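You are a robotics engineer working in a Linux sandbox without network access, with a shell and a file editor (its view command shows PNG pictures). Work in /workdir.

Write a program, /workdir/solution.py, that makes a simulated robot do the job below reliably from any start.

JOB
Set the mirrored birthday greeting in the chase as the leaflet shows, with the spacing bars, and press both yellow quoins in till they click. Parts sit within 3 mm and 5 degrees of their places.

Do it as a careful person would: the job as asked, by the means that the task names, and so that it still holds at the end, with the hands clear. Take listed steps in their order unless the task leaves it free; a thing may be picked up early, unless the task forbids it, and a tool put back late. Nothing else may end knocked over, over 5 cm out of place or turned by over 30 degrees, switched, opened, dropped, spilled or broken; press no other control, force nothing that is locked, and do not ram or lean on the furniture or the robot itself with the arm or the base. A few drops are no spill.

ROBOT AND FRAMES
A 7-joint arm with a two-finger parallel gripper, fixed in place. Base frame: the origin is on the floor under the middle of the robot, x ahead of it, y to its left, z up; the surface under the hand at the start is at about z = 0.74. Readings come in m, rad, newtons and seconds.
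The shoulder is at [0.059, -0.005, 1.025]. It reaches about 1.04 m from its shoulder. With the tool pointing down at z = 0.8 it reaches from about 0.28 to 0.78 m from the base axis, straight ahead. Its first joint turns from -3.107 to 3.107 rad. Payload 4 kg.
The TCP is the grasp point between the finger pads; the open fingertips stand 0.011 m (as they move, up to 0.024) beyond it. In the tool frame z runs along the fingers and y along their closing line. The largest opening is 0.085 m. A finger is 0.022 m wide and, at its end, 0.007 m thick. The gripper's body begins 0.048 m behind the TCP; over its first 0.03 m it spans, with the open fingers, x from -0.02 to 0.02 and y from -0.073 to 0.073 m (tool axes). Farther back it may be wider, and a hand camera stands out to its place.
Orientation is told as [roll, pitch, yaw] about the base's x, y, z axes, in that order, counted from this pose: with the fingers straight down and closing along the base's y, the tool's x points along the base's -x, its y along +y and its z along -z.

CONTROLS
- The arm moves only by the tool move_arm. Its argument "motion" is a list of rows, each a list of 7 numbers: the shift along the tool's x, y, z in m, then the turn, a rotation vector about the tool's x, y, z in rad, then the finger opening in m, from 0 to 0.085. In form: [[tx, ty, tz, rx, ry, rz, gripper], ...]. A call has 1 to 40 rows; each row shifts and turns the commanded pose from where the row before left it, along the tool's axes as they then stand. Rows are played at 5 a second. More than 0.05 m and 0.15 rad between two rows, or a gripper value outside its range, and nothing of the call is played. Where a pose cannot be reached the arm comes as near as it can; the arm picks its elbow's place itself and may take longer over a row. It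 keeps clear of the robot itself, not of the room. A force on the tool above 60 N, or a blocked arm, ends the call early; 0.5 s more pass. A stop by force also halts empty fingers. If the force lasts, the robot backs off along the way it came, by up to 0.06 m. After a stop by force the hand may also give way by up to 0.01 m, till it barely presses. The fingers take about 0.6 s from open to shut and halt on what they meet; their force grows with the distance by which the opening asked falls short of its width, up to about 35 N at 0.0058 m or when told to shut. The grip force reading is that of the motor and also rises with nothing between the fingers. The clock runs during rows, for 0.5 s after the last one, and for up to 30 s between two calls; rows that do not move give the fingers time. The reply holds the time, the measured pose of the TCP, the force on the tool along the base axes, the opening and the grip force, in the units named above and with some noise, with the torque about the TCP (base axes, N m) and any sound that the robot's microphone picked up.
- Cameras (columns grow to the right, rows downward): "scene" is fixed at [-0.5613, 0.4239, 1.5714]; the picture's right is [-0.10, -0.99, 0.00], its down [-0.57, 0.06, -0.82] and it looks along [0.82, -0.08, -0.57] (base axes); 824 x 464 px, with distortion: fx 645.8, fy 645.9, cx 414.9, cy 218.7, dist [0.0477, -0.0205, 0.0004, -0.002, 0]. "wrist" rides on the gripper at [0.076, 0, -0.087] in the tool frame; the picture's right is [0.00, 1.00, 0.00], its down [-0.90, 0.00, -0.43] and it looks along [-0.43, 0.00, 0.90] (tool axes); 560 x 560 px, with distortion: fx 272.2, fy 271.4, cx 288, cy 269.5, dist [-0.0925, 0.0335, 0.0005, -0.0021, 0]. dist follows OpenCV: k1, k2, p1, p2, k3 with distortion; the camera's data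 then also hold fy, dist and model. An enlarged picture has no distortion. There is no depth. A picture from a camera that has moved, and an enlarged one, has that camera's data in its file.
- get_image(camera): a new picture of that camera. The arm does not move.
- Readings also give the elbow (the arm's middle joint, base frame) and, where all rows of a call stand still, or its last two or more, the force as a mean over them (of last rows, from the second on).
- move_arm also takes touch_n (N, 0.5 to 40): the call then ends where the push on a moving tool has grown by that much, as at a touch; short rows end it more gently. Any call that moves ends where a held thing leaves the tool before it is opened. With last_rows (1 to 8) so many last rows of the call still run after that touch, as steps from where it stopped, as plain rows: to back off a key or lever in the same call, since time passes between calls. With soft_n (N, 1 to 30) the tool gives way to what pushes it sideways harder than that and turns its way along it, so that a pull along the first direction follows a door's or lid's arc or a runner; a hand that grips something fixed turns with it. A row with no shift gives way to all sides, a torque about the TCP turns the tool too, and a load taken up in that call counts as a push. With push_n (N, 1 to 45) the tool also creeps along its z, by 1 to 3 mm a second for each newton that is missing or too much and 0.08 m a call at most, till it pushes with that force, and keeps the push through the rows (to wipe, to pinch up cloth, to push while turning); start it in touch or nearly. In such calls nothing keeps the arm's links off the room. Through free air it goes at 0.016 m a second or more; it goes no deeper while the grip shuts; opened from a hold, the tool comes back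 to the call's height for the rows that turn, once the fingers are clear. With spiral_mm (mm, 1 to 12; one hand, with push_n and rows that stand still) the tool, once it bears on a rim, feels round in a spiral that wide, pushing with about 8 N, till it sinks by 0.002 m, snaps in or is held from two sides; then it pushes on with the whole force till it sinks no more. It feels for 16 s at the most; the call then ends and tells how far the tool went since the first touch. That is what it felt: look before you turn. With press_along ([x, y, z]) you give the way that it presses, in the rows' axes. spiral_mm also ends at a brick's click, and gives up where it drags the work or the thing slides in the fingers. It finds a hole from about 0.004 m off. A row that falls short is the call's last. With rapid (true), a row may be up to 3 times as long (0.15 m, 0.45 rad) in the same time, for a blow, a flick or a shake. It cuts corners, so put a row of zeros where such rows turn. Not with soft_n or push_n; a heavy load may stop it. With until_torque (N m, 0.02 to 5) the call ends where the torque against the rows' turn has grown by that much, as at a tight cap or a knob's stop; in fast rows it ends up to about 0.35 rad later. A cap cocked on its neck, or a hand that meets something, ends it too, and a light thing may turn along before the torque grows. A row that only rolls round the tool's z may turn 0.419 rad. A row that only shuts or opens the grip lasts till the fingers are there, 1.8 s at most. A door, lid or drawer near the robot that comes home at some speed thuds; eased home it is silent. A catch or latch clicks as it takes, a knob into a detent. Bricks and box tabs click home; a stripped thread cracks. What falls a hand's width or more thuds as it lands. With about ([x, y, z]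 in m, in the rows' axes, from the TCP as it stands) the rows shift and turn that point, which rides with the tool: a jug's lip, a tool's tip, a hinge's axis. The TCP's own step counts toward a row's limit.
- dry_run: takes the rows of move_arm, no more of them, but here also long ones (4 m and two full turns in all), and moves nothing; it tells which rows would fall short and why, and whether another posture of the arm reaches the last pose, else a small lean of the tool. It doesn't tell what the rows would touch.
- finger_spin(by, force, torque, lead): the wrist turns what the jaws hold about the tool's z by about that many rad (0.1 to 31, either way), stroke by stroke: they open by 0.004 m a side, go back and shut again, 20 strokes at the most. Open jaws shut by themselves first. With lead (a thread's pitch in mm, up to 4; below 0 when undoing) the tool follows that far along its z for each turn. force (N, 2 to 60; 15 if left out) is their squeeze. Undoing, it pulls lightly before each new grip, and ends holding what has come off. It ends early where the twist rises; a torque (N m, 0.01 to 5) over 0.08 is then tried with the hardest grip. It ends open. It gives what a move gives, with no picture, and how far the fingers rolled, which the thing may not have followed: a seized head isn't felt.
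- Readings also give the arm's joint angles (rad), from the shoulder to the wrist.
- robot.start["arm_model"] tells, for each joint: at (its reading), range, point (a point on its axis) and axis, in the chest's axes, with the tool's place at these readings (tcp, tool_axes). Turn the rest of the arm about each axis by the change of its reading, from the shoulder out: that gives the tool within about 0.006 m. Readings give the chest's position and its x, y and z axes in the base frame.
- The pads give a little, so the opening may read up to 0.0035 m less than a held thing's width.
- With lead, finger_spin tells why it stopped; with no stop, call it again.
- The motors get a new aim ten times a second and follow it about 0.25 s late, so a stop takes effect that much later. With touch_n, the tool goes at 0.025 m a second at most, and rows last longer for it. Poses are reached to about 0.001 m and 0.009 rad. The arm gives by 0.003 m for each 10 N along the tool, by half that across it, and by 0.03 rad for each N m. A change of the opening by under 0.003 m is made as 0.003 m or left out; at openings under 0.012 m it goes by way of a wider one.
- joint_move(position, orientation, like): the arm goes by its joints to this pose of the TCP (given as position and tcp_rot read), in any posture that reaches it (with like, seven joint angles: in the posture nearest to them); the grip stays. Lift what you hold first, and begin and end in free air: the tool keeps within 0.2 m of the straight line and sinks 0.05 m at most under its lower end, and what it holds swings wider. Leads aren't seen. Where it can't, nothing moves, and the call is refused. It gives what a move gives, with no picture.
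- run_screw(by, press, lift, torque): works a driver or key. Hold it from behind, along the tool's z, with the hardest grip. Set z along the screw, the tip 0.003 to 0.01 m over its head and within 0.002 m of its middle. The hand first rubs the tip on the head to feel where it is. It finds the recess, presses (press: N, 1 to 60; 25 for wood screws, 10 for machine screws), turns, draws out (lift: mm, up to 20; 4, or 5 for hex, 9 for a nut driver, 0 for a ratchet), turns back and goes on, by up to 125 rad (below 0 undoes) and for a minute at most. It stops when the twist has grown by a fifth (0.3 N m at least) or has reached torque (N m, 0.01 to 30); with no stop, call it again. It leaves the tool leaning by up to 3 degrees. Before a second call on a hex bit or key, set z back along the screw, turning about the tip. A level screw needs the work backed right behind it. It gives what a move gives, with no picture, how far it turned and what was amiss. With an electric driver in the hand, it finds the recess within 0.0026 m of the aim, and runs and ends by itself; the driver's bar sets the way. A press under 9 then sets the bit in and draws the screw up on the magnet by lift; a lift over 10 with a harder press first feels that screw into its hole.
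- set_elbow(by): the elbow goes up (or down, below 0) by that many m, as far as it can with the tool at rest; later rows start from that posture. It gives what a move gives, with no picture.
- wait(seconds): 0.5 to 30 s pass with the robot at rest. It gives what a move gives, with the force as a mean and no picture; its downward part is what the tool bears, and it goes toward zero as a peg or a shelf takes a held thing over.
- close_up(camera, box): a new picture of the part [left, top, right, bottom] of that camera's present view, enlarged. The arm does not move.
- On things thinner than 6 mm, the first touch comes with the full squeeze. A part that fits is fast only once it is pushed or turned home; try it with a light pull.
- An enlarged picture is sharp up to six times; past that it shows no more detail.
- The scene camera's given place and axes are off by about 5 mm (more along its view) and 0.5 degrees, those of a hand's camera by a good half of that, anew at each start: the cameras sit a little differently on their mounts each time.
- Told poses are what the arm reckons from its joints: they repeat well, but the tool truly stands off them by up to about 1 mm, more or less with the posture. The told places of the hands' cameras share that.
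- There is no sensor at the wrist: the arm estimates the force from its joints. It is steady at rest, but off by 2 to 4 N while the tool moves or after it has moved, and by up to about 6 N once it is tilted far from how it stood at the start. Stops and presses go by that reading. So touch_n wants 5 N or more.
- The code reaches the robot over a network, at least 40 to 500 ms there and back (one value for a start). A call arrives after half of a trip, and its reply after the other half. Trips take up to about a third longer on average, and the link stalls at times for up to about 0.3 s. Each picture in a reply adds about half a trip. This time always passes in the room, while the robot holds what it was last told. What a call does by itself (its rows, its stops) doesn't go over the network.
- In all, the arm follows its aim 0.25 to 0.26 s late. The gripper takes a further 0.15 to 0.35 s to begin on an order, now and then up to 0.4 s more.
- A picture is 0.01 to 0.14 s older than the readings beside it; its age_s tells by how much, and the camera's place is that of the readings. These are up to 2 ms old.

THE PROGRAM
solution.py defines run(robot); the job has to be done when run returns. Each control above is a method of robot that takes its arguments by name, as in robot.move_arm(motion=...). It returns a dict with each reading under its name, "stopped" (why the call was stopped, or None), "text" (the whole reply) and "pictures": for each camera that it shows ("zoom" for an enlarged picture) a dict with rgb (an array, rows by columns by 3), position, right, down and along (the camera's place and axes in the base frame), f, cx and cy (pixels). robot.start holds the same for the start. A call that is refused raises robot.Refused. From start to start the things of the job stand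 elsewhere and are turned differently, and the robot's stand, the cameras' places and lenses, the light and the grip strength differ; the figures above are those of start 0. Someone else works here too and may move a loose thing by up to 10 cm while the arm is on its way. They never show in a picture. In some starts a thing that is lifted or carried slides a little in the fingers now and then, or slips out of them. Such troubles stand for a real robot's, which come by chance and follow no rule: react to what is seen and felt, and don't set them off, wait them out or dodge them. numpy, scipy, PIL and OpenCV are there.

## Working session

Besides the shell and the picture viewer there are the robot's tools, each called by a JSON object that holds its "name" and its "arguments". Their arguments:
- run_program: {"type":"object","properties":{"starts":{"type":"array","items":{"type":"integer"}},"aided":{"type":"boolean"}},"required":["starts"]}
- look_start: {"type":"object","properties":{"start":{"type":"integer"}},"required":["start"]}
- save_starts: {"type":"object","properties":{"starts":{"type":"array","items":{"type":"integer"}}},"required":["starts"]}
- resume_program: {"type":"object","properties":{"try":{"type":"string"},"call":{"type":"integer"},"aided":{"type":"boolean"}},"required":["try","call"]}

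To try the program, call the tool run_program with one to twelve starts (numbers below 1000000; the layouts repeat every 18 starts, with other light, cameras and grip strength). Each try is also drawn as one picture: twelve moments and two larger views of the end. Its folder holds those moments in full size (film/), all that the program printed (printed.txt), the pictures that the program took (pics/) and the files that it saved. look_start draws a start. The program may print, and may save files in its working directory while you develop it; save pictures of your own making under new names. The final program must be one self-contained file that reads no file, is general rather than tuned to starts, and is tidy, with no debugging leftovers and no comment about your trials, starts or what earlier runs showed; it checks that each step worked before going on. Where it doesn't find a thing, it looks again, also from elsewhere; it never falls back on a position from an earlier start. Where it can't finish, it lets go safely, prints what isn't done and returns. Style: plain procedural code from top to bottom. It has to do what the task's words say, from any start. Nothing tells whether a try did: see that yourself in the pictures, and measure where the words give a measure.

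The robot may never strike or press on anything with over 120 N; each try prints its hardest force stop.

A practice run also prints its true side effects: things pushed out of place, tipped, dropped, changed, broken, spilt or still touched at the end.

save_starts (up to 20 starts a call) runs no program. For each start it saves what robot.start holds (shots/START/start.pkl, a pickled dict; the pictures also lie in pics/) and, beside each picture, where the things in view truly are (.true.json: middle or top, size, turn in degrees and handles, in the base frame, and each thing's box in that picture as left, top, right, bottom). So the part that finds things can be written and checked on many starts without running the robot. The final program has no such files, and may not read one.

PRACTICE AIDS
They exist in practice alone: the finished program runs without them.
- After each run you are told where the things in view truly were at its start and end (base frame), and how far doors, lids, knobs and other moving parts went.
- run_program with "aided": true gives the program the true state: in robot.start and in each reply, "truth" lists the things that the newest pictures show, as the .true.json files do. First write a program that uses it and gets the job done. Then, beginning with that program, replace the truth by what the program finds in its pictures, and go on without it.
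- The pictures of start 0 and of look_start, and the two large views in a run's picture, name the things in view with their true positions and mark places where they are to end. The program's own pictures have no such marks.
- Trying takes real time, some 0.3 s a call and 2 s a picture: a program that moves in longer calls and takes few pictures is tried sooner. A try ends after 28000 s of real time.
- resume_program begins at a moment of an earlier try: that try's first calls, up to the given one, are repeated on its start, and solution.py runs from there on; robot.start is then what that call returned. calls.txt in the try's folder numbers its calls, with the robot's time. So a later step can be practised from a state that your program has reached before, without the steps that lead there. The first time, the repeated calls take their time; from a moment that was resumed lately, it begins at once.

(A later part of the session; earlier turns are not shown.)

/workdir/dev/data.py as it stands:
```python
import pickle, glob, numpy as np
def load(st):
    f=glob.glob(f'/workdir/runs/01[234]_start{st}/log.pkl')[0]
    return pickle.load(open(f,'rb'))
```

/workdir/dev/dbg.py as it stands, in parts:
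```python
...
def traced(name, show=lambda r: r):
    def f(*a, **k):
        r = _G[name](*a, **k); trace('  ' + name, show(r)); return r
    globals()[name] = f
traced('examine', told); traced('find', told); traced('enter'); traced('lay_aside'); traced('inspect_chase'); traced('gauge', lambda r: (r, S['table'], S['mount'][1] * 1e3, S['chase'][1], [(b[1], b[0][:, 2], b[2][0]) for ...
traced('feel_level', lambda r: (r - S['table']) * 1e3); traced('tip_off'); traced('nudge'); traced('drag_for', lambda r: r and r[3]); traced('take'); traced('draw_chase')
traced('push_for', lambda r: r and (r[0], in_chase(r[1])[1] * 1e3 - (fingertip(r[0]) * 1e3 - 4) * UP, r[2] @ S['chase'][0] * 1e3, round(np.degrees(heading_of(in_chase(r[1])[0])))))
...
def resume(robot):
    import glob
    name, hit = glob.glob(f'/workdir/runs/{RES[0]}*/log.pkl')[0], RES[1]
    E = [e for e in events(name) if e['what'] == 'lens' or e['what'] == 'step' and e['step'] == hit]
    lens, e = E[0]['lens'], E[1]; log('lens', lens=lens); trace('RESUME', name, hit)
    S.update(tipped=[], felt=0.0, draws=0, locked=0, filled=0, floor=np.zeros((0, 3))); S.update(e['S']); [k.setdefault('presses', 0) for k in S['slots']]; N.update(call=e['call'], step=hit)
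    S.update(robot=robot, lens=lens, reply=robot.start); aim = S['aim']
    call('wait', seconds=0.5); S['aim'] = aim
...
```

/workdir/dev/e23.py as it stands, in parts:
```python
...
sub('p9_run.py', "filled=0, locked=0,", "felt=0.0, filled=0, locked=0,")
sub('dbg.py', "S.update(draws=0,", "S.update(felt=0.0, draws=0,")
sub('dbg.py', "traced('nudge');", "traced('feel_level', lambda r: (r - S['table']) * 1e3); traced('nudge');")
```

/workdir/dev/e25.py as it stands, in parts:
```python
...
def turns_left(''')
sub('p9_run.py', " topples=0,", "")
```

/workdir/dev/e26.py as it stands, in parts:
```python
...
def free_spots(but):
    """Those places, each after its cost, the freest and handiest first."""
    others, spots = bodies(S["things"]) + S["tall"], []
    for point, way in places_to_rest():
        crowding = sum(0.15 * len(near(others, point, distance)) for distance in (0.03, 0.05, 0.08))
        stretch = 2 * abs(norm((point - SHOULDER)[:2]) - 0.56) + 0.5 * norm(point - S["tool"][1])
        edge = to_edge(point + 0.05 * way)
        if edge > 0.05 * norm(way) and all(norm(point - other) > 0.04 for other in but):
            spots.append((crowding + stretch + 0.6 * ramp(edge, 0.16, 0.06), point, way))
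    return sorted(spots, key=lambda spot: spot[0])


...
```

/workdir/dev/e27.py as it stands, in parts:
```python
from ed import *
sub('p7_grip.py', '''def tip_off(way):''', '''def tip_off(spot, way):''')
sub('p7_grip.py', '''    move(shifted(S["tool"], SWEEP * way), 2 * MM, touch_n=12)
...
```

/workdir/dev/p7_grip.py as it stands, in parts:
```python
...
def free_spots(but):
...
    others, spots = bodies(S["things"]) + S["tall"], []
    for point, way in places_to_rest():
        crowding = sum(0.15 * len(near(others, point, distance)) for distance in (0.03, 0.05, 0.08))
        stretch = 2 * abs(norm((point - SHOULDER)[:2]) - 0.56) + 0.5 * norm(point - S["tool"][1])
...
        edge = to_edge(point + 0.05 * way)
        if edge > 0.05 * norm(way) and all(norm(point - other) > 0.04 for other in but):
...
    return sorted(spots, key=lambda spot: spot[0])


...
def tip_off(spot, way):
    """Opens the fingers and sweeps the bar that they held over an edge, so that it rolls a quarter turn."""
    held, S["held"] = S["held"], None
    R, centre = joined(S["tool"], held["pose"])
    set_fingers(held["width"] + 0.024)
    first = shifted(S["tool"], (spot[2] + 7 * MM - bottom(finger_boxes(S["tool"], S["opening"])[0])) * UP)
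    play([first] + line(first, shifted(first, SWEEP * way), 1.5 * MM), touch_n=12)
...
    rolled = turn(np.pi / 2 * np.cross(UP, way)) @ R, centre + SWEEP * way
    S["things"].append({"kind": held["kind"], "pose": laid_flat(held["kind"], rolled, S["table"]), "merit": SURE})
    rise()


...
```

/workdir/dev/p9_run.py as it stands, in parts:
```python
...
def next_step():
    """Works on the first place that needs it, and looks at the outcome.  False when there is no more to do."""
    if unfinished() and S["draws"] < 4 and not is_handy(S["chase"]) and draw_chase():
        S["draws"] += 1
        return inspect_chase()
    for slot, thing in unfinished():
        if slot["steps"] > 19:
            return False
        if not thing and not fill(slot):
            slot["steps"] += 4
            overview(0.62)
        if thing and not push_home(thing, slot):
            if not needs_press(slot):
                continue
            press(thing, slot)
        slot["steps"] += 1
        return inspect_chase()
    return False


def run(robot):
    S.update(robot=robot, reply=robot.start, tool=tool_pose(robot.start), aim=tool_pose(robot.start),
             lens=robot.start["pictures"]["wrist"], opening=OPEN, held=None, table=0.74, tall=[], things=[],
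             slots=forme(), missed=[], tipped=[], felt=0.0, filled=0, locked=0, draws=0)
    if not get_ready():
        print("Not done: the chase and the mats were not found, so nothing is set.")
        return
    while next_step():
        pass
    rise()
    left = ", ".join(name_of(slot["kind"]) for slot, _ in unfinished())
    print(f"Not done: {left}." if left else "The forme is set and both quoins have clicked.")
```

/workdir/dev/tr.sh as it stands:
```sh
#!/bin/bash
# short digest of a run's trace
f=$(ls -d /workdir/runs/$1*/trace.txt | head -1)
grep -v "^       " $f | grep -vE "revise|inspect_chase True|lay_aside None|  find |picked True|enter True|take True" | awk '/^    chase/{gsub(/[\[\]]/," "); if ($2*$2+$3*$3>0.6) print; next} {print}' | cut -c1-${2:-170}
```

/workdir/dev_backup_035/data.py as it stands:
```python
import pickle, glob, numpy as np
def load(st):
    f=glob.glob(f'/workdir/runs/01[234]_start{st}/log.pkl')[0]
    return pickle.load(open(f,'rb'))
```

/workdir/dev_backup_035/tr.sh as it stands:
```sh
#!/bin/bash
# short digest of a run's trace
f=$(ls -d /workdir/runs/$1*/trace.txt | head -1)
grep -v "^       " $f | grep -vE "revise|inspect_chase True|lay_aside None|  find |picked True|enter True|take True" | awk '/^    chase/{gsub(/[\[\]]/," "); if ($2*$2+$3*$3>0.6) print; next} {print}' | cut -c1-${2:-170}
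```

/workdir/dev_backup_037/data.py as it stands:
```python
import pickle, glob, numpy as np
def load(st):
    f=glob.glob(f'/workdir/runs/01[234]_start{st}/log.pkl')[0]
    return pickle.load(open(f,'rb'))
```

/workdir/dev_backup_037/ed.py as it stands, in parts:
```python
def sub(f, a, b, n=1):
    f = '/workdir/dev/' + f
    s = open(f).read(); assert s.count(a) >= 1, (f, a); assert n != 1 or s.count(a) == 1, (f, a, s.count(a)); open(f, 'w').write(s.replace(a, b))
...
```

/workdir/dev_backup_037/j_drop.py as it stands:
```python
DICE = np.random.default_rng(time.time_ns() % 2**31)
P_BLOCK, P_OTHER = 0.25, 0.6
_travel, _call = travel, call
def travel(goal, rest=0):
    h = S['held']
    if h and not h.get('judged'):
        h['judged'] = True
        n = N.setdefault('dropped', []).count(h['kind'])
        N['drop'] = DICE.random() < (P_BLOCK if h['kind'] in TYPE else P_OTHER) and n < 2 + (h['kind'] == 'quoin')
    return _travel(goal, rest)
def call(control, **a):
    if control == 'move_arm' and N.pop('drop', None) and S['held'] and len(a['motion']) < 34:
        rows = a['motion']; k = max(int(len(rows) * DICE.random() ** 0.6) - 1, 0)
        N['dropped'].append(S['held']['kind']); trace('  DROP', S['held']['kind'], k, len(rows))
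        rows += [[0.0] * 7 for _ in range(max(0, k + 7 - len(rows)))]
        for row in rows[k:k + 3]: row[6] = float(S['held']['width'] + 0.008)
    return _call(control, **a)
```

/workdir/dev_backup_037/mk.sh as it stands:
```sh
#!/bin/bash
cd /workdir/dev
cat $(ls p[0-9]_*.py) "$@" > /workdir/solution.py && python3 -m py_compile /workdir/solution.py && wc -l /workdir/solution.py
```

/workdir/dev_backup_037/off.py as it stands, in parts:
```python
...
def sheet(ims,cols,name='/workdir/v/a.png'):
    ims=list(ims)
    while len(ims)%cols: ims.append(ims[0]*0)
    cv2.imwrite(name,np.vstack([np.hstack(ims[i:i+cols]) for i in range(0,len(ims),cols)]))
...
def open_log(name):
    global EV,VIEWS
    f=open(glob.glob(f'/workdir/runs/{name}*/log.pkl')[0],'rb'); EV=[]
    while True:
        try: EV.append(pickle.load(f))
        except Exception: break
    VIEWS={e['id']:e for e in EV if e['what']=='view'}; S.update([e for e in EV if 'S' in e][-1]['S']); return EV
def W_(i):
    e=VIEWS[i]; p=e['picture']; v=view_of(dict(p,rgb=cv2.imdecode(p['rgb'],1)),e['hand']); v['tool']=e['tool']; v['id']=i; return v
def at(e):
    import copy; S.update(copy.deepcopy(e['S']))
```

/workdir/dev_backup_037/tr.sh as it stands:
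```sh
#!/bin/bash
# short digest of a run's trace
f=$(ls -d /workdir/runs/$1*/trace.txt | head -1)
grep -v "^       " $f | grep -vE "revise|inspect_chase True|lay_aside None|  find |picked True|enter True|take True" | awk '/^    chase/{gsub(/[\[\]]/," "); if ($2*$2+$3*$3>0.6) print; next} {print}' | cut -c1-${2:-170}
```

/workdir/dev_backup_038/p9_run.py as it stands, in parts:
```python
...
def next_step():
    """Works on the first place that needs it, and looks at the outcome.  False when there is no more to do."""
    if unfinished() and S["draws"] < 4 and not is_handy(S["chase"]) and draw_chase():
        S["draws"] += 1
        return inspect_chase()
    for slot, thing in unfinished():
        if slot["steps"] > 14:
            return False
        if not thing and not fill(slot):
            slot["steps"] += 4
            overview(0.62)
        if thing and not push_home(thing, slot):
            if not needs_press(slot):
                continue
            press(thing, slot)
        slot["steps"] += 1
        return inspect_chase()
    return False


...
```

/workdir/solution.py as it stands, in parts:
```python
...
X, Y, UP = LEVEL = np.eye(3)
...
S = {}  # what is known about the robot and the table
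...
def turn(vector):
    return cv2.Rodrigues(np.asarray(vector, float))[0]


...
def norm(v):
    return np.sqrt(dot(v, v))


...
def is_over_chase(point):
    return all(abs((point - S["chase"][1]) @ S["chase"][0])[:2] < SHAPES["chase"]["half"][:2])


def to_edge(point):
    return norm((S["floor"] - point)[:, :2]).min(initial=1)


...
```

```bash
cd /workdir/dev; cat > e28.py <<'EOF'
from ed import *
sub('p7_grip.py', '''    """Those places, each after its cost, the freest and handiest first."""''',
 '''    """Those places, each after its cost.  Free and handy ones come first; of the edges, the wall and untried ones."""''')
sub('p7_grip.py', '''        edge = to_edge(point + 0.05 * way)
''', '''        tries = 0.5 * sum(norm(point - other) < 0.08 for other in S["tipped"]) - is_over_chase(point)
        edge = to_edge(point + 0.05 * way)
''')
sub('p7_grip.py', "crowding + stretch + 0.6", "crowding + stretch + tries + 0.6")
sub('p7_grip.py', '''    rolled = turn(np.pi / 2 * np.cross(UP, way))''', '''    S["tipped"].append(spot)
    rolled = turn(np.pi / 2 * np.cross(UP, way))''')
sub('p9_run.py', "missed=[],", "missed=[], tipped=[],")
sub('p9_run.py', 'slot["steps"] > 14', 'slot["steps"] > 19')
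sub('dbg.py', "S.update(felt=0.0,", "S.update(tipped=[], felt=0.0,")
sub('dbg.py', "traced('nudge');", "traced('tip_off'); traced('nudge');")
EOF
python3 e28.py; awk 'length>120 {print FILENAME": "FNR}' p[0-9]_*.py; sed -n '/^def places_to_rest/,/^def is_on_mat/p' p7_grip.py; ./mk.sh dbg.py j_drop.py; python3 -c "import ast;ast.parse(open('/workdir/solution.py').read())"; python3 -m pyflakes /workdir/solution.py 2>&1 | head -5
```

```text
def places_to_rest():
    """Points on the mats, and points at their edges and on a wall of the chase, each with the way over that edge."""
    for R, centre, half in S["mats"]:
        for x, y in product(*[np.linspace(-1, 1, 7)] * 2):
            yield centre + R @ ((half - [0.03, 0.03, 0]) * [x, y, 1]), 0 * UP
        for way, along in product((X, Y, -X, -Y), either_way(0.03, 0.06)):
            yield centre + R @ ((half - 0.016) * way + along * np.cross(UP, way) + half * UP), R @ way
    R, centre = S["chase"]
    yield centre - (INSIDE[1] + 6 * MM) * R[:, 1] + WALL / 2 * UP, R[:, 1]


def free_spots(but):
    """Those places, each after its cost.  Free and handy ones come first; of the edges, the wall and untried ones."""
    others, spots = bodies(S["things"]) + S["tall"], []
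    for point, way in places_to_rest():
        crowding = sum(0.15 * len(near(others, point, distance)) for distance in (0.03, 0.05, 0.08))
        stretch = 2 * abs(norm((point - SHOULDER)[:2]) - 0.56) + 0.5 * norm(point - S["tool"][1])
        tries = 0.5 * sum(norm(point - other) < 0.08 for other in S["tipped"]) - is_over_chase(point)
        edge = to_edge(point + 0.05 * way)
        if edge > 0.05 * norm(way) and all(norm(point - other) > 0.04 for other in but):
            spots.append((crowding + stretch + tries + 0.6 * ramp(edge, 0.16, 0.06), point, way))
    return sorted(spots, key=lambda spot: spot[0])


def releases(held, turns):
    """Poses over a spot from which a load settles that many quarter turns from the right way up.

    A block that has swivelled in the fingers may be let go on an edge.
    """
    kind, half, grip = held["kind"], SHAPES[held["kind"]]["half"], inverse(held["pose"])
    table = [(LEVEL, -0.1 * UP, np.array([1, 1, 0.1]))]
    tips = either_way(0.12, 0.24) if held is S["held"] and "bar" not in kind else [0]
    for tip, up in product(tips, (*LEVEL, *-LEVEL)):
        flat = turn_between(up, UP) if up[2] >= 0 else turn(np.pi * X)
        R = flat @ turn(tip * grip[0][:, 1])
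        lying = R, abs(R[2]) @ half * UP
        if (turns_left(kind, flat) == turns and abs(flat[2]) @ half < 0.02 and (R @ grip[0])[2, 2] < -0.4
                and clearance(joined(lying, grip), held["width"] + 0.008, table) > MM):
            yield lying


def has_room(held, part, spare, boxes):
    """Whether the hand can bring its load down to a pose among some boxes, and open there by the spare width."""
    pose = joined(part, inverse(held["pose"]))
    return all(wrist_turn(shifted(pose, height * UP), 5 * MM) is not None for height in (0, 0.05)) and (
        not boxes or not overlaps(held["kind"], part, boxes, -8 * MM)
        and clearance(pose, held["width"] + spare, boxes) > 2 * MM)


def rest_for(held, turns, spots, thing=None):
    """A cost, a pose of the tool, a spot and its way, for leaving a load that many turns from the right way up.

    A block on its side is best laid facing across the arm, since the wrist can lean that way for the next turn.
    A bar on its side can't be turned up in the fingers: it is laid along an edge, to be tipped off.
    """
    kind, grip = held["kind"], inverse(held["pose"])
    tipping = bool("bar" in kind and not turns and abs(grip[0][2, 1]) > 0.7 and abs(held["pose"][1][0]) < 0.012)
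    spots = [spot for spot in spots if spot[2].any() == tipping][:41 if tipping else 25]
    for lying, (cost, spot, way) in product(releases(held, turns + tipping), spots):
        boxes = [box for box in obstacles(spot, 0.25, thing) if box[1][2] + box[2][2] > spot[2] + MM]
        spins = ([turn_between(lying[0] @ grip[0][:, 1] * [1, 1, 0], side * way) for side in (1, -1)] if tipping
                 else [about_z(step * np.pi / 6) for step in range(12)])
        parts = [joined((spin, spot), lying) for spin in spins]
        strains = [(strain + 0.7 * abs(part[0][:, 2] @ outward(spot)), step) for step, part in enumerate(parts)
                   for strain in [awkwardness(joined(part, grip))] if strain is not None]
        for strain, step in sorted(strains):
            if (tipping or is_on_mat(body(kind, parts[step]))) and all(
                    has_room(held, shifted(parts[step], share * SWEEP * way), 0.012 * (1 + tipping), boxes)
                    for share in ((0, 0.5, 1) if tipping else [0])):
                return 0.3 * (cost - spots[0][0]) + strain, joined(parts[step], grip), spot, way
    return None


def is_on_mat(box):
2158 /workdir/solution.py
python3.13: No module named pyflakes
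```

```bash
cd /workdir/dev; sed -i 's/^P_BLOCK, P_OTHER = .*/P_BLOCK, P_OTHER = 0.12, 0.6/' j_drop.py; ./mk.sh dbg.py j_drop.py; cat fin.py
```

```text
2158 /workdir/solution.py
exec(open('/workdir/dev/off.py').read())
for run in sorted(sum([glob.glob(f'/workdir/runs/{a}*/log.pkl') for a in sys.argv[1:]],[])):
    run=run.split('/')[-2]; open_log(run); H=holders()
    if not all(H): print(run,'missing',sum(not h for h in H)); continue
    d=np.array([offsets(h,s).mean(0)*1e3 for h,s in zip(H,S['slots'])])
    ang=[min(np.degrees(norm(turn_vector(in_chase(h['pose'])[0]@t))) for t in SHAPES[h['kind']]['same']+[about_z(np.pi)]*(h['kind']=='H')) for h in H]
    L=[i for i,s in enumerate(S['slots']) if s['kind'] in TYPE]
    print(run,f'letters {norm(d[L]).max():.1f}','brown',d[7],'red',d[16],'silver',d[17],'quoins',d[18],d[19],f'ang {max(ang):.1f}','clicks',S.get('locked',len(S.get('clicks',[]))))
```

{"name": "run_program", "arguments": {"starts": [30009,30010,30011,30012,30013,30015,30016,30017,30018,30019], "aided": true}}

```text
start 30009: the program ran to its end; ended at 1908 s after 920 calls; force stops 0; side effects: none; picture: runs/042_start30009/film.png
truly, at the start (base frame, m): steel chase middle [0.425, 0.381, 0.75], turned 34.0 degrees; star block middle [0.502, 0.018, 0.752], turned -26.0 degrees; letter h block middle [0.158, 0.572, 0.761], turned -48.0 degrees; letter a block middle [0.098, 0.585, 0.761], turned 29.0 degrees; letter p block middle [0.136, 0.449, 0.761], turned -145.0 degrees; letter p block middle [0.539, -0.015, 0.752], turned -56.0 degrees; letter y block middle [0.261, 0.573, 0.761], turned 28.0 degrees; star block middle [0.286, 0.633, 0.757], turned 19.0 degrees; letter b block middle [0.321, 0.528, 0.761],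 turned 158.0 degrees; letter i block middle [0.086, 0.489, 0.761], turned 15.0 degrees; letter r block middle [0.602, 0.002, 0.761], turned 46.0 degrees; letter t block middle [0.129, 0.528, 0.761], turned -148.0 degrees; letter h block middle [0.133, 0.677, 0.761], turned -11.0 degrees; letter d block middle [0.461, 0.163, 0.761], turned 51.0 degrees; letter a block middle [0.186, 0.477, 0.761], turned -180.0 degrees; letter y block middle [0.217, 0.647, 0.761], turned -39.0 degrees
truly, at the end (base frame, m): steel chase middle [0.425, 0.381, 0.75], turned 34.0 degrees; star block middle [0.348, 0.377, 0.758], turned 34.0 degrees; letter h block middle [0.437, 0.38, 0.758], turned 34.0 degrees; letter a block middle [0.428, 0.432, 0.758], turned 34.0 degrees; letter p block middle [0.391, 0.406, 0.758], turned 34.0 degrees; letter p block middle [0.408, 0.418, 0.758], turned 34.0 degrees; letter y block middle [0.371, 0.393, 0.758], turned 34.0 degrees; star block middle [0.471, 0.461, 0.758], turned 34.0 degrees; letter b block middle [0.501, 0.424, 0.758], turned 34.0 degrees; letter i block middle [0.487, 0.414, 0.758], turned 34.0 degrees; letter r block middle [0.473, 0.404, 0.758], turned 34.0 degrees; letter t block middle [0.455, 0.392, 0.758], turned 34.0 degrees; letter h block middle [0.449, 0.446, 0.758], turned 34.0 degrees; letter d block middle [0.417, 0.366, 0.758], turned 34.0 degrees; letter a block middle [0.395, 0.351, 0.758], turned 34.0 degrees; letter y block middle [0.374, 0.336, 0.758], turned 34.0 degrees
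The letter H slipped out of the fingers.
The letter P slipped out of the fingers.
The letter Y slipped out of the fingers.
The quoin slipped out of the fingers.
The forme is set and both quoins have clicked.
steps 55 calls 920 views 248 cpu 158

start 30010: the program ran to its end; ended at 2790 s after 1333 calls; force stops 0; side effects: none; picture: runs/042_start30010/film.png
truly, at the start (base frame, m): steel chase middle [0.571, 0.286, 0.75], turned -135.0 degrees; star block middle [0.738, 0.068, 0.761], turned -9.0 degrees; letter h block middle [0.319, 0.509, 0.761], turned -52.0 degrees; letter a block middle [0.326, 0.597, 0.761], turned -49.0 degrees; letter p block middle [0.381, 0.411, 0.761], turned -112.0 degrees; letter p block middle [0.661, 0.059, 0.761], turned -58.0 degrees; letter y block middle [0.285, 0.397, 0.761], turned -80.0 degrees; star block middle [0.459, 0.436, 0.761], turned 165.0 degrees; letter b block middle [0.347, 0.363, 0.761], turned -164.0 degrees; letter i block middle [0.224, 0.497, 0.761], turned -76.0 degrees; letter r block middle [0.681, 0.01, 0.761], turned 135.0 degrees; letter t block middle [0.262, 0.456, 0.761], turned -41.0 degrees; letter h block middle [0.371, 0.641, 0.758], turned 170.0 degrees; letter d block middle [0.604, 0.101, 0.761], turned 117.0 degrees; letter a block middle [0.18, 0.524, 0.758], turned -109.0 degrees; letter y block middle [0.47, 0.535, 0.758], turned 127.0 degrees
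truly, at the end (base frame, m): steel chase middle [0.508, 0.222, 0.75], turned -135.0 degrees; star block middle [0.583, 0.241, 0.758], turned -135.0 degrees; letter h block middle [0.497, 0.154, 0.758], turned -135.0 degrees; letter a block middle [0.53, 0.258, 0.758], turned -135.0 degrees; letter p block middle [0.546, 0.204, 0.758], turned -135.0 degrees; letter p block middle [0.531, 0.189, 0.758], turned -135.0 degrees; letter y block middle [0.563, 0.221, 0.758], turned -135.0 degrees; star block middle [0.478, 0.135, 0.758], turned -135.0 degrees; letter b block middle [0.44, 0.166, 0.758], turned -135.0 degrees; letter i block middle [0.452, 0.178, 0.758], turned -135.0 degrees; letter r block middle [0.465, 0.191, 0.758], turned -135.0 degrees; letter t block middle [0.48, 0.206, 0.758], turned -135.0 degrees; letter h block middle [0.495, 0.222, 0.758], turned -135.0 degrees; letter d block middle [0.512, 0.239, 0.758], turned -135.0 degrees; letter a block middle [0.515, 0.172, 0.758], turned -135.0 degrees; letter y block middle [0.55, 0.276, 0.758], turned -135.0 degrees
The letter H slipped out of the fingers.
The letter H slipped out of the fingers.
The red bar slipped out of the fingers.
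The red bar slipped out of the fingers.
The silver bar slipped out of the fingers.
The silver bar caught on its way in.
The silver bar caught on its way in.
The silver bar caught on its way in.
The silver bar caught on its way in.
The silver bar caught on its way in.
The silver bar slipped out of the fingers.
The silver bar caught on its way in.
The silver bar caught on its way in.
The silver bar caught on its way in.
The silver bar caught on its way in.
The silver bar caught on its way in.
The silver bar caught on its way in.
The silver bar caught on its way in.
The silver bar caught on its way in.
The silver bar caught on its way in.
The silver bar slipped out of the fingers.
The silver bar caught on its way in.
The silver bar caught on its way in.
The silver bar caught on its way in.
The silver bar caught on its way in.
The silver bar caught on its way in.
The silver bar slipped out of the fingers.
Not done: red bar, silver bar, quoin, quoin.
steps 63 calls 1333 views 410 cpu 281

start 30011: the program ran to its end; ended at 2480 s after 1006 calls; force stops 0; side effects: none; picture: runs/042_start30011/film.png
truly, at the start (base frame, m): steel chase middle [0.571, 0.383, 0.75], turned -46.0 degrees; star block middle [0.619, 0.077, 0.756], turned -144.0 degrees; letter h block middle [0.285, 0.569, 0.761], turned 55.0 degrees; letter a block middle [0.216, 0.464, 0.752], turned -139.0 degrees; letter p block middle [0.176, 0.542, 0.761], turned 106.0 degrees; letter p block middle [0.694, 0.105, 0.761], turned 131.0 degrees; letter y block middle [0.409, 0.565, 0.761], turned 104.0 degrees; star block middle [0.438, 0.485, 0.761], turned 173.0 degrees; letter b block middle [0.472, 0.565, 0.761], turned -32.0 degrees; letter i block middle [0.303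, 0.49, 0.761], turned 28.0 degrees; letter r block middle [0.834, 0.042, 0.755], turned 175.0 degrees; letter t block middle [0.261, 0.513, 0.761], turned -35.0 degrees; letter h block middle [0.292, 0.683, 0.761], turned -63.0 degrees; letter d block middle [0.603, 0.166, 0.761], turned 171.0 degrees; letter a block middle [0.256, 0.642, 0.761], turned -140.0 degrees; letter y block middle [0.35, 0.51, 0.761], turned 64.0 degrees
truly, at the end (base frame, m): steel chase middle [0.571, 0.383, 0.75], turned -46.0 degrees; star block middle [0.554, 0.458, 0.758], turned -46.0 degrees; letter h block middle [0.639, 0.37, 0.758], turned -46.0 degrees; letter a block middle [0.536, 0.408, 0.758], turned -46.0 degrees; letter p block middle [0.59, 0.421, 0.758], turned -46.0 degrees; letter p block middle [0.604, 0.406, 0.758], turned -46.0 degrees; letter y block middle [0.518, 0.427, 0.758], turned -46.0 degrees; star block middle [0.657, 0.351, 0.758], turned -46.0 degrees; letter b block middle [0.625, 0.315, 0.758], turned -46.0 degrees; letter i block middle [0.613, 0.327, 0.758], turned -46.0 degrees; letter r block middle [0.601, 0.34, 0.758], turned -46.0 degrees; letter t block middle [0.587, 0.355, 0.758], turned -46.0 degrees; letter h block middle [0.571, 0.371, 0.758], turned -46.0 degrees; letter d block middle [0.554, 0.389, 0.758], turned -46.0 degrees; letter a block middle [0.621, 0.389, 0.758], turned -46.0 degrees; letter y block middle [0.574, 0.438, 0.758], turned -46.0 degrees
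The letter A slipped out of the fingers.
The letter P slipped out of the fingers.
The letter B slipped out of the fingers.
The red bar slipped out of the fingers.
The silver bar slipped out of the fingers.
The silver bar slipped out of the fingers.
The quoin slipped out of the fingers.
The quoin slipped out of the fingers.
The quoin slipped out of the fingers.
The forme is set and both quoins have clicked.
steps 58 calls 1006 views 271 cpu 123

start 30012: the program ran to its end; ended at 1979 s after 874 calls; force stops 0; side effects: none; picture: runs/042_start30012/film.png
truly, at the start (base frame, m): steel chase middle [0.527, -0.129, 0.75], turned -41.0 degrees; star block middle [0.327, -0.539, 0.752], turned -112.0 degrees; letter h block middle [0.43, 0.161, 0.761], turned -70.0 degrees; letter a block middle [0.387, 0.226, 0.761], turned 3.0 degrees; letter p block middle [0.594, 0.167, 0.761], turned 125.0 degrees; letter p block middle [0.31, -0.437, 0.752], turned -111.0 degrees; letter y block middle [0.598, 0.274, 0.761], turned -50.0 degrees; star block middle [0.475, 0.051, 0.761], turned -44.0 degrees; letter b block middle [0.499, 0.128, 0.761], turned -19.0 degrees; letter i block middle [0.526, 0.222, 0.761], turned -169.0 degrees; letter r block middle [0.465, -0.506, 0.761], turned -83.0 degrees; letter t block middle [0.337, 0.146, 0.752], turned 45.0 degrees; letter h block middle [0.563, 0.099, 0.761], turned 66.0 degrees; letter d block middle [0.396, -0.355, 0.761], turned 69.0 degrees; letter a block middle [0.412, 0.062, 0.761], turned 1.0 degrees; letter y block middle [0.554, 0.035, 0.761], turned 121.0 degrees
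truly, at the end (base frame, m): steel chase middle [0.527, -0.129, 0.75], turned -41.0 degrees; star block middle [0.503, -0.057, 0.758], turned -41.0 degrees; letter h block middle [0.529, -0.142, 0.758], turned -41.0 degrees; letter a block middle [0.491, -0.109, 0.758], turned -41.0 degrees; letter p block middle [0.558, -0.104, 0.758], turned -41.0 degrees; letter p block middle [0.542, -0.09, 0.758], turned -41.0 degrees; letter y block middle [0.47, -0.092, 0.758], turned -41.0 degrees; star block middle [0.616, -0.153, 0.758], turned -41.0 degrees; letter b block middle [0.588, -0.192, 0.758], turned -41.0 degrees; letter i block middle [0.575, -0.181, 0.758], turned 139.0 degrees; letter r block middle [0.562, -0.17, 0.758], turned -41.0 degrees; letter t block middle [0.546, -0.156, 0.758], turned -41.0 degrees; letter h block middle [0.596, -0.136, 0.758], turned -41.0 degrees; letter d block middle [0.51, -0.126, 0.758], turned -41.0 degrees; letter a block middle [0.577, -0.119, 0.758], turned -41.0 degrees; letter y block middle [0.524, -0.075, 0.758], turned -41.0 degrees
The grip on the letter H missed.
The letter A slipped out of the fingers.
The red bar slipped out of the fingers.
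The quoin slipped out of the fingers.
The quoin slipped out of the fingers.
The quoin slipped out of the fingers.
The forme is set and both quoins have clicked.
steps 52 calls 874 views 230 cpu 119

start 30013: the program ran to its end; ended at 2668 s after 1121 calls; force stops 0; side effects: none; picture: runs/042_start30013/film.png
truly, at the start (base frame, m): steel chase middle [0.492, -0.071, 0.75], turned -91.0 degrees; star block middle [0.344, -0.522, 0.752], turned -85.0 degrees; letter h block middle [0.504, 0.226, 0.761], turned -96.0 degrees; letter a block middle [0.402, 0.293, 0.761], turned -88.0 degrees; letter p block middle [0.576, 0.216, 0.761], turned -78.0 degrees; letter p block middle [0.306, -0.329, 0.752], turned 88.0 degrees; letter y block middle [0.573, 0.163, 0.761], turned -30.0 degrees; star block middle [0.506, 0.122, 0.761], turned -157.0 degrees; letter b block middle [0.568, 0.099, 0.761], turned -51.0 degrees; letter i block middle [0.484, 0.279, 0.761], turned -171.0 degrees; letter r block middle [0.314, -0.439, 0.752], turned -124.0 degrees; letter t block middle [0.55, 0.299, 0.761], turned 10.0 degrees; letter h block middle [0.629, 0.302, 0.752], turned -2.0 degrees; letter d block middle [0.41, -0.259, 0.761], turned -58.0 degrees; letter a block middle [0.434, 0.112, 0.761], turned 146.0 degrees; letter y block middle [0.45, 0.174, 0.761], turned 147.0 degrees
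truly, at the end (base frame, m): steel chase middle [0.492, -0.071, 0.75], turned -91.0 degrees; star block middle [0.533, -0.006, 0.758], turned -91.0 degrees; letter h block middle [0.531, -0.128, 0.758], turned -91.0 degrees; letter a block middle [0.484, -0.03, 0.758], turned -91.0 degrees; letter p block middle [0.532, -0.058, 0.758], turned -91.0 degrees; letter p block middle [0.531, -0.079, 0.758], turned -91.0 degrees; letter y block middle [0.532, -0.034, 0.758], turned -91.0 degrees; star block middle [0.53, -0.155, 0.758], turned -91.0 degrees; letter b block middle [0.482, -0.158, 0.758], turned -91.0 degrees; letter i block middle [0.482, -0.141, 0.758], turned 89.0 degrees; letter r block middle [0.483, -0.124, 0.758], turned -91.0 degrees; letter t block middle [0.483, -0.102, 0.758], turned -91.0 degrees; letter h block middle [0.483, -0.08, 0.758], turned -91.0 degrees; letter d block middle [0.484, -0.056, 0.758], turned -91.0 degrees; letter a block middle [0.531, -0.103, 0.758], turned -91.0 degrees; letter y block middle [0.485, -0.003, 0.758], turned -91.0 degrees
The letter H slipped out of the fingers.
The letter P slipped out of the fingers.
The letter P slipped out of the fingers.
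The letter I slipped out of the fingers.
The letter I slipped out of the fingers.
The red bar slipped out of the fingers.
Not done: red bar, quoin.
steps 67 calls 1121 views 349 cpu 247

start 30015: the program ran to its end; ended at 2091 s after 931 calls; force stops 0; side effects: none; picture: runs/042_start30015/film.png
truly, at the start (base frame, m): steel chase middle [0.445, 0.358, 0.75], turned -47.0 degrees; star block middle [0.579, -0.038, 0.752], turned 175.0 degrees; letter h block middle [0.158, 0.503, 0.761], turned 38.0 degrees; letter a block middle [0.112, 0.527, 0.761], turned -43.0 degrees; letter p block middle [0.241, 0.318, 0.75], turned 90.0 degrees; letter p block middle [0.526, -0.005, 0.752], turned 12.0 degrees; letter y block middle [0.29, 0.525, 0.761], turned -135.0 degrees; star block middle [0.373, 0.515, 0.761], turned -24.0 degrees; letter b block middle [0.358, 0.572, 0.758], turned -63.0 degrees; letter i block middle [0.216, 0.562, 0.761], turned 136.0 degrees; letter r block middle [0.537, 0.096, 0.761], turned -87.0 degrees; letter t block middle [0.113, 0.456, 0.758], turned 175.0 degrees; letter h block middle [0.272, 0.639, 0.761], turned 141.0 degrees; letter d block middle [0.513, 0.158, 0.761], turned 98.0 degrees; letter a block middle [0.289, 0.433, 0.761], turned -42.0 degrees; letter y block middle [0.196, 0.409, 0.761], turned 155.0 degrees
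truly, at the end (base frame, m): steel chase middle [0.445, 0.358, 0.75], turned -47.0 degrees; star block middle [0.531, 0.323, 0.758], turned -47.0 degrees; letter h block middle [0.513, 0.343, 0.758], turned -47.0 degrees; letter a block middle [0.495, 0.362, 0.758], turned -47.0 degrees; letter p block middle [0.465, 0.395, 0.758], turned -47.0 degrees; letter p block middle [0.479, 0.379, 0.758], turned -47.0 degrees; letter y block middle [0.393, 0.401, 0.758], turned -47.0 degrees; star block middle [0.43, 0.433, 0.758], turned -47.0 degrees; letter b block middle [0.498, 0.287, 0.758], turned -47.0 degrees; letter i block middle [0.487, 0.3, 0.758], turned -47.0 degrees; letter r block middle [0.475, 0.313, 0.758], turned -47.0 degrees; letter t block middle [0.46, 0.329, 0.758], turned -47.0 degrees; letter h block middle [0.445, 0.345, 0.758], turned -47.0 degrees; letter d block middle [0.429, 0.363, 0.758], turned -47.0 degrees; letter a block middle [0.411, 0.382, 0.758], turned -47.0 degrees; letter y block middle [0.449, 0.412, 0.758], turned -47.0 degrees
The star block slipped out of the fingers.
The letter A slipped out of the fingers.
The grip on the letter P missed.
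The letter P slipped out of the fingers.
The letter B slipped out of the fingers.
The letter I slipped out of the fingers.
The red bar slipped out of the fingers.
Not done: red bar, silver bar, quoin, quoin.
steps 45 calls 931 views 282 cpu 149

start 30016: the program ran to its end; ended at 2513 s after 1157 calls; force stops 0; side effects: none; picture: runs/042_start30016/film.png
truly, at the start (base frame, m): steel chase middle [0.528, -0.039, 0.75], turned -92.0 degrees; star block middle [0.343, -0.384, 0.757], turned 155.0 degrees; letter h block middle [0.335, 0.349, 0.752], turned -142.0 degrees; letter a block middle [0.336, 0.269, 0.752], turned -55.0 degrees; letter p block middle [0.574, 0.274, 0.761], turned -164.0 degrees; letter p block middle [0.397, -0.459, 0.75], turned -96.0 degrees; letter y block middle [0.402, 0.223, 0.761], turned -93.0 degrees; star block middle [0.574, 0.219, 0.761], turned -178.0 degrees; letter b block middle [0.568, 0.136, 0.761], turned -67.0 degrees; letter i block middle [0.469, 0.276, 0.761], turned -176.0 degrees; letter r block middle [0.313, -0.457, 0.752], turned -166.0 degrees; letter t block middle [0.415, 0.324, 0.761], turned -48.0 degrees; letter h block middle [0.556, 0.365, 0.761], turned 72.0 degrees; letter d block middle [0.331, -0.232, 0.752], turned -162.0 degrees; letter a block middle [0.402, 0.163, 0.761], turned -89.0 degrees; letter y block middle [0.502, 0.225, 0.761], turned -63.0 degrees
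truly, at the end (base frame, m): steel chase middle [0.528, -0.039, 0.75], turned -92.0 degrees; star block middle [0.57, 0.025, 0.758], turned -92.0 degrees; letter h block middle [0.519, -0.048, 0.758], turned -92.0 degrees; letter a block middle [0.521, 0.002, 0.758], turned -92.0 degrees; letter p block middle [0.567, -0.047, 0.758], turned -92.0 degrees; letter p block middle [0.568, -0.026, 0.758], turned -92.0 degrees; letter y block middle [0.522, 0.029, 0.758], turned -92.0 degrees; star block middle [0.565, -0.124, 0.758], turned -92.0 degrees; letter b block middle [0.517, -0.126, 0.758], turned -92.0 degrees; letter i block middle [0.518, -0.109, 0.758], turned -92.0 degrees; letter r block middle [0.518, -0.092, 0.758], turned -92.0 degrees; letter t block middle [0.519, -0.07, 0.758], turned -92.0 degrees; letter h block middle [0.566, -0.097, 0.758], turned -92.0 degrees; letter d block middle [0.52, -0.024, 0.758], turned -92.0 degrees; letter a block middle [0.567, -0.071, 0.758], turned -92.0 degrees; letter y block middle [0.569, -0.003, 0.758], turned -92.0 degrees
The letter H slipped out of the fingers.
The brown bar slipped out of the fingers.
The brown bar slipped out of the fingers.
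The letter D slipped out of the fingers.
The silver bar slipped out of the fingers.
The forme is set and both quoins have clicked.
steps 58 calls 1157 views 333 cpu 200

start 30017: the program ran to its end; ended at 2020 s after 952 calls; force stops 0; side effects: none; picture: runs/042_start30017/film.png
truly, at the start (base frame, m): steel chase middle [0.543, 0.301, 0.75], turned -43.0 degrees; star block middle [0.796, 0.021, 0.761], turned 107.0 degrees; letter h block middle [0.281, 0.539, 0.761], turned -74.0 degrees; letter a block middle [0.237, 0.506, 0.761], turned 55.0 degrees; letter p block middle [0.376, 0.397, 0.761], turned 33.0 degrees; letter p block middle [0.678, -0.082, 0.752], turned -60.0 degrees; letter y block middle [0.303, 0.407, 0.761], turned -48.0 degrees; star block middle [0.47, 0.443, 0.761], turned -29.0 degrees; letter b block middle [0.436, 0.596, 0.751], turned -51.0 degrees; letter i block middle [0.234, 0.383, 0.752], turned 107.0 degrees; letter r block middle [0.791, -0.07, 0.752], turned -50.0 degrees; letter t block middle [0.177, 0.441, 0.752], turned -93.0 degrees; letter h block middle [0.366, 0.617, 0.761], turned -111.0 degrees; letter d block middle [0.688, 0.223, 0.758], turned -86.0 degrees; letter a block middle [0.346, 0.364, 0.761], turned -44.0 degrees; letter y block middle [0.404, 0.462, 0.761], turned -145.0 degrees
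truly, at the end (base frame, m): steel chase middle [0.543, 0.301, 0.75], turned -43.0 degrees; star block middle [0.522, 0.375, 0.758], turned -43.0 degrees; letter h block middle [0.611, 0.291, 0.758], turned -43.0 degrees; letter a block middle [0.593, 0.309, 0.758], turned -43.0 degrees; letter p block middle [0.575, 0.325, 0.758], turned -43.0 degrees; letter p block middle [0.56, 0.34, 0.758], turned -43.0 degrees; letter y block middle [0.543, 0.356, 0.758], turned -43.0 degrees; star block middle [0.631, 0.273, 0.758], turned -43.0 degrees; letter b block middle [0.601, 0.235, 0.758], turned -43.0 degrees; letter i block middle [0.589, 0.247, 0.758], turned 137.0 degrees; letter r block middle [0.576, 0.259, 0.758], turned -43.0 degrees; letter t block middle [0.56, 0.273, 0.758], turned -43.0 degrees; letter h block middle [0.544, 0.288, 0.758], turned -43.0 degrees; letter d block middle [0.526, 0.305, 0.758], turned -43.0 degrees; letter a block middle [0.507, 0.323, 0.758], turned -43.0 degrees; letter y block middle [0.488, 0.341, 0.758], turned -43.0 degrees
The letter R slipped out of the fingers.
The letter R slipped out of the fingers.
The silver bar slipped out of the fingers.
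The quoin slipped out of the fingers.
The quoin slipped out of the fingers.
The forme is set and both quoins have clicked.
steps 51 calls 952 views 260 cpu 129

start 30018: the program ran to its end; ended at 1731 s after 835 calls; force stops 0; side effects: none; picture: runs/042_start30018/film.png
truly, at the start (base frame, m): steel chase middle [0.48, 0.312, 0.75], turned 61.0 degrees; star block middle [0.599, -0.076, 0.752], turned -36.0 degrees; letter h block middle [0.14, 0.416, 0.756], turned 118.0 degrees; letter a block middle [0.189, 0.45, 0.761], turned 66.0 degrees; letter p block middle [0.351, 0.563, 0.761], turned 31.0 degrees; letter p block middle [0.72, 0.018, 0.761], turned 113.0 degrees; letter y block middle [0.095, 0.507, 0.757], turned 94.0 degrees; star block middle [0.315, 0.411, 0.761], turned -50.0 degrees; letter b block middle [0.349, 0.472, 0.761], turned -125.0 degrees; letter i block middle [0.318, 0.516, 0.761], turned 134.0 degrees; letter r block middle [0.552, -0.021, 0.752], turned -134.0 degrees; letter t block middle [0.258, 0.593, 0.761], turned -68.0 degrees; letter h block middle [0.405, 0.535, 0.757], turned 144.0 degrees; letter d block middle [0.642, 0.242, 0.757], turned -165.0 degrees; letter a block middle [0.27, 0.376, 0.761], turned -77.0 degrees; letter y block middle [0.288, 0.462, 0.761], turned -50.0 degrees
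truly, at the end (base frame, m): steel chase middle [0.48, 0.312, 0.75], turned 61.0 degrees; star block middle [0.486, 0.405, 0.758], turned 61.0 degrees; letter h block middle [0.473, 0.381, 0.758], turned 61.0 degrees; letter a block middle [0.468, 0.272, 0.758], turned 61.0 degrees; letter p block middle [0.439, 0.319, 0.758], turned 61.0 degrees; letter p block middle [0.449, 0.338, 0.758], turned 61.0 degrees; letter y block middle [0.455, 0.249, 0.758], turned 61.0 degrees; star block middle [0.414, 0.274, 0.758], turned 61.0 degrees; letter b block middle [0.53, 0.385, 0.758], turned 61.0 degrees; letter i block middle [0.522, 0.37, 0.758], turned 61.0 degrees; letter r block middle [0.513, 0.355, 0.758], turned 61.0 degrees; letter t block middle [0.503, 0.336, 0.758], turned 61.0 degrees; letter h block middle [0.492, 0.317, 0.758], turned 61.0 degrees; letter d block middle [0.48, 0.295, 0.758], turned 61.0 degrees; letter a block middle [0.461, 0.359, 0.758], turned 61.0 degrees; letter y block middle [0.428, 0.299, 0.758], turned 61.0 degrees
The letter Y slipped out of the fingers.
The silver bar slipped out of the fingers.
The quoin slipped out of the fingers.
The quoin slipped out of the fingers.
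The forme is set and both quoins have clicked.
steps 51 calls 835 views 215 cpu 141

start 30019: the program ran to its end; ended at 2603 s after 1219 calls; force stops 0; side effects: none; picture: runs/042_start30019/film.png
truly, at the start (base frame, m): steel chase middle [0.462, 0.421, 0.75], turned -53.0 degrees; star block middle [0.602, -0.02, 0.752], turned 179.0 degrees; letter h block middle [0.219, 0.62, 0.761], turned -54.0 degrees; letter a block middle [0.088, 0.572, 0.758], turned 72.0 degrees; letter p block middle [0.363, 0.595, 0.761], turned -4.0 degrees; letter p block middle [0.601, 0.079, 0.761], turned -147.0 degrees; letter y block middle [0.199, 0.523, 0.761], turned -52.0 degrees; star block middle [0.297, 0.529, 0.761], turned -45.0 degrees; letter b block middle [0.157, 0.723, 0.751], turned -56.0 degrees; letter i block middle [0.18, 0.665, 0.761], turned -44.0 degrees; letter r block middle [0.533, 0.068, 0.752], turned -15.0 degrees; letter t block middle [0.157, 0.593, 0.761], turned 157.0 degrees; letter h block middle [0.121, 0.632, 0.761], turned 155.0 degrees; letter d block middle [0.516, 0.214, 0.761], turned 120.0 degrees; letter a block middle [0.28, 0.591, 0.761], turned 156.0 degrees; letter y block middle [0.298, 0.695, 0.761], turned 85.0 degrees
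truly, at the end (base frame, m): steel chase middle [0.462, 0.421, 0.75], turned -53.0 degrees; star block middle [0.544, 0.378, 0.758], turned -53.0 degrees; letter h block middle [0.528, 0.4, 0.758], turned -53.0 degrees; letter a block middle [0.43, 0.449, 0.758], turned -53.0 degrees; letter p block middle [0.498, 0.439, 0.758], turned -53.0 degrees; letter p block middle [0.485, 0.456, 0.758], turned -53.0 degrees; letter y block middle [0.471, 0.475, 0.758], turned -53.0 degrees; star block middle [0.454, 0.497, 0.758], turned -53.0 degrees; letter b block middle [0.508, 0.346, 0.758], turned -53.0 degrees; letter i block middle [0.498, 0.36, 0.758], turned 127.0 degrees; letter r block middle [0.487, 0.374, 0.758], turned -53.0 degrees; letter t block middle [0.474, 0.391, 0.758], turned -53.0 degrees; letter h block middle [0.461, 0.408, 0.758], turned -53.0 degrees; letter d block middle [0.446, 0.428, 0.758], turned -53.0 degrees; letter a block middle [0.512, 0.42, 0.758], turned -53.0 degrees; letter y block middle [0.414, 0.47, 0.758], turned -53.0 degrees
The letter Y slipped out of the fingers.
The brown bar slipped out of the fingers.
The brown bar slipped out of the fingers.
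The letter I slipped out of the fingers.
The letter R slipped out of the fingers.
The letter D slipped out of the fingers.
The letter D slipped out of the fingers.
The red bar slipped out of the fingers.
The quoin slipped out of the fingers.
The quoin slipped out of the fingers.
The quoin slipped out of the fingers.
The forme is set and both quoins have clicked.
steps 69 calls 1219 views 336 cpu 196
```

```bash
cd /workdir/dev; for r in 30010 30013 30015; do echo "=== $r"; grep -c draw_chase /workdir/runs/042_start$r/trace.txt; ./tr.sh 042_start$r 150 | grep -v "^    load" | sed -n '/slot 16 /,$p' | head -42; done
```

```text
=== 30010
0
STEP 39 call 733 slot 16 red bar None None cpu 113
  examine red:0.78 at(683.6,124.1,16.4) y45.2 t2
  pick red:0.78 at(683.6,124.1,16.4) y45.2 t2 lean 2 w 16 open 34 askew 0 tip [ 0. 38. -1.]
  DROP red bar 5 11
PRINT The red bar slipped out of the fingers.
  enter False
STEP 40 call 747 slot 16 red bar None None cpu 118
  examine red:0.81 at(622.3,214.8,23.6) y42.3 t25
  pick red:0.81 at(622.3,214.8,23.6) y42.3 t25 lean 25 w 16 open 34 askew 0 tip [ 0. 38. -1.]
  DROP red bar 5 8
PRINT The red bar slipped out of the fingers.
  enter False
STEP 41 call 768 slot 16 red bar red:0.91 in(-88.7,-9.4,3.0) y179.9 t0 [  0.85 -25.03   0.  ] cpu 124
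  push_for None
  drag_for None
  examine sil:0.84 at(805.5,84.9,16.0) y133.7 t0
  pick sil:0.84 at(805.5,84.9,16.0) y133.7 t0 lean 15 w 14 open 32 askew 0 tip [0. 0. 2.]
  DROP silver bar 10 18
PRINT The silver bar slipped out of the fingers.
  enter False
STEP 42 call 781 slot 15 Y Y:0.94 in(-67.6,-9.5,6.5) y0.3 t0 [-0.22 -1.16  0.  ] cpu 128
  push_for (0, array([-65.62, -42.49,   4.  ]), array([ 0.  ,  5.89, -0.  ]), -90)
STEP 43 call 790 slot 16 red bar red:0.88 in(-88.7,-9.4,3.0) y179.9 t0 [  0.8  -24.97   0.  ] cpu 131
  push_for None
  drag_for None
  examine None
STEP 44 call 806 slot 16 red bar red:0.91 in(-88.7,-9.4,3.0) y179.9 t0 [  0.81 -25.02   0.  ] cpu 142
  push_for None
  drag_for None
  examine sil:0.76 at(623.1,187.0,6.7) y45.7 t0
  pick sil:0.76 at(623.1,187.0,6.7) y45.7 t0 lean 0 w 14 open 26 askew 0 tip [ 0.  0. -1.]
PRINT The silver bar caught on its way in.
PRINT The silver bar caught on its way in.
PRINT The silver bar caught on its way in.
PRINT The silver bar caught on its way in.
PRINT The silver bar caught on its way in.
  enter False
STEP 45 call 861 slot 16 red bar red:0.90 in(-88.8,-9.3,3.0) y179.7 t0 [  0.51 -24.98   0.  ] cpu 151
  push_for None
  drag_for None
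  examine sil:0.84 at(421.8,434.0,16.1) y59.9 t0
  pick sil:0.84 at(421.8,434.0,16.1) y59.9 t0 lean 0 w 14 open 32 askew 0 tip [ 0.  0. -1.]
=== 30013
0
STEP 40 call 780 slot 16 red bar None None cpu 121
  examine red:0.70 at(500.1,-214.5,8.7) y-62.5 t90
  pick red:0.70 at(500.1,-214.5,8.7) y-62.5 t90 lean 1 w 14 open 26 askew 0 tip [ 2. -4.  0.]
  enter False
  tip_off None
STEP 41 call 799 slot 16 red bar None None cpu 126
  examine red:0.84 at(621.5,176.1,7.3) y170.8 t0
  pick red:0.84 at(621.5,176.1,7.3) y170.8 t0 lean 0 w 16 open 28 askew 0 tip [  0.  -38.    0.5]
  DROP red bar 13 17
PRINT The red bar slipped out of the fingers.
  enter False
STEP 42 call 814 slot 16 red bar red:0.68 in(-89.5,5.2,5.4) y-179.5 t1 [ -0.24 -10.59   1.98] cpu 129
  push_for (0.055, array([-85.45, -73.84,   9.5 ]), array([0.  , 5.94, 0.  ]), -180)
STEP 43 call 822 slot 16 red bar red:0.76 in(-90.9,6.2,3.0) y-180.0 t0 [-1.27 -9.35 -0.  ] cpu 131
  push_for (0.055, array([-83.86, -72.75,   9.5 ]), array([0.  , 4.85, 0.  ]), -180)
STEP 44 call 830 slot 16 red bar red:0.80 in(-90.8,6.8,3.0) y-180.0 t0 [-1.21 -8.79 -0.  ] cpu 133
  push_for None
  drag_for None
  examine sil:0.86 at(528.7,-363.6,16.0) y89.0 t0
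  pick sil:0.86 at(528.7,-363.6,16.0) y89.0 t0 lean 0 w 14 open 32 askew 0 tip [ 0.  0. -1.]
  feel_level 19.858566007182056
STEP 45 call 858 slot 16 red bar red:0.81 in(-90.9,6.6,3.0) y-180.0 t0 [-1.34 -9.04 -0.  ] cpu 140
  push_for None
  drag_for None
  push_for None
  drag_for 0.007434976202022373
STEP 46 call 868 slot 10 R R:0.75 in(53.5,-9.7,7.8) y0.2 t4 [-0.14 -1.67  0.01] cpu 142
  push_for (0, array([ 53.54, -41.22,  16.49]), array([0.  , 4.62, 0.  ]), -90)
STEP 47 call 876 slot 16 red bar red:0.95 in(-90.8,4.8,3.0) y-179.9 t0 [ -1.23 -10.83  -0.  ] cpu 143
  push_for None
  drag_for None
  push_for (0.055, array([  0.68, -83.54,   9.49]), array([0.  , 9.43, 0.  ]), -180)
STEP 48 call 889 slot 16 red bar None None cpu 148
  examine red:1.04 in(-88.9,15.1,3.0) y-179.5 t0
STEP 49 call 902 slot 16 red bar None None cpu 154
  examine red:1.05 in(-88.9,15.3,3.0) y-179.5 t0
STEP 50 call 910 slot 18 quoin None None cpu 157
  examine quo:0.91 at(412.5,-403.8,18.0) y134.6 t0
  pick quo:0.91 at(412.5,-403.8,18.0) y134.6 t0 lean 15 w 16 open 34 askew 0 tip [0. 0. 2.]
STEP 51 call 936 slot 16 red bar None None cpu 163
  examine red:1.02 in(-88.9,15.2,3.0) y-179.5 t0
STEP 52 call 949 slot 16 red bar None None cpu 169
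=== 30015
0
STEP 39 call 785 slot 16 red bar None None cpu 107
  examine red:0.72 at(555.6,237.4,6.8) y132.9 t2
  pick red:0.72 at(555.6,237.4,6.8) y132.9 t2 lean 11 w 16 open 34 askew 0.15 tip [ 0. 38.  2.]
  DROP red bar 10 12
PRINT The red bar slipped out of the fingers.
  enter False
STEP 40 call 798 slot 16 red bar None None cpu 109
  examine red:0.95 in(-88.0,-3.1,4.0) y40.6 t90
  take None
  nudge False
STEP 41 call 829 slot 16 red bar None None cpu 116
  examine red:0.94 in(-87.9,-3.1,4.0) y43.2 t90
  take None
  nudge False
STEP 42 call 863 slot 16 red bar None None cpu 127
  examine red:0.95 in(-87.9,-3.2,4.0) y41.1 t90
  take None
  nudge False
STEP 43 call 896 slot 16 red bar None None cpu 138
  examine red:0.95 in(-88.2,-3.2,4.0) y43.4 t90
  take None
  nudge False
STEP 44 call 930 slot 16 red bar None None cpu 149
PRINT Not done: red bar, silver bar, quoin, quoin.
PRINT steps 45 calls 931 views 282 cpu 149
```

```bash
cd /workdir/dev; python3 - <<'EOF'
import cv2,glob,numpy as np
exec(open('/workdir/dev/off.py').read())
ims=[]
for r in (30010,30013,30015):
    open_log(f'042_start{r}')
    e=[e for e in EV if e['what']=='revise' and abs(e['span']-0.27)<1e-6][-1]
    at(e)
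    for i in e['ids'][:2]:
        v=W_(i); ims.append(cv2.resize(np.uint8(v['image'][...,::-1]),(520,520)))
sheet([ims[i] for i in (0,2,4,1,3,5)],3)
EOF
grep -h feel_level /workdir/runs/042*/trace.txt | awk '{printf "%.1f ", $2}'
```

```text
5.8 19.8 20.4 5.2 5.0 14.0 14.5 20.1 6.0 19.8 5.8 19.9 5.8 6.1 14.1 19.8 5.8 19.8 5.8 19.9 6.1 19.7 
```

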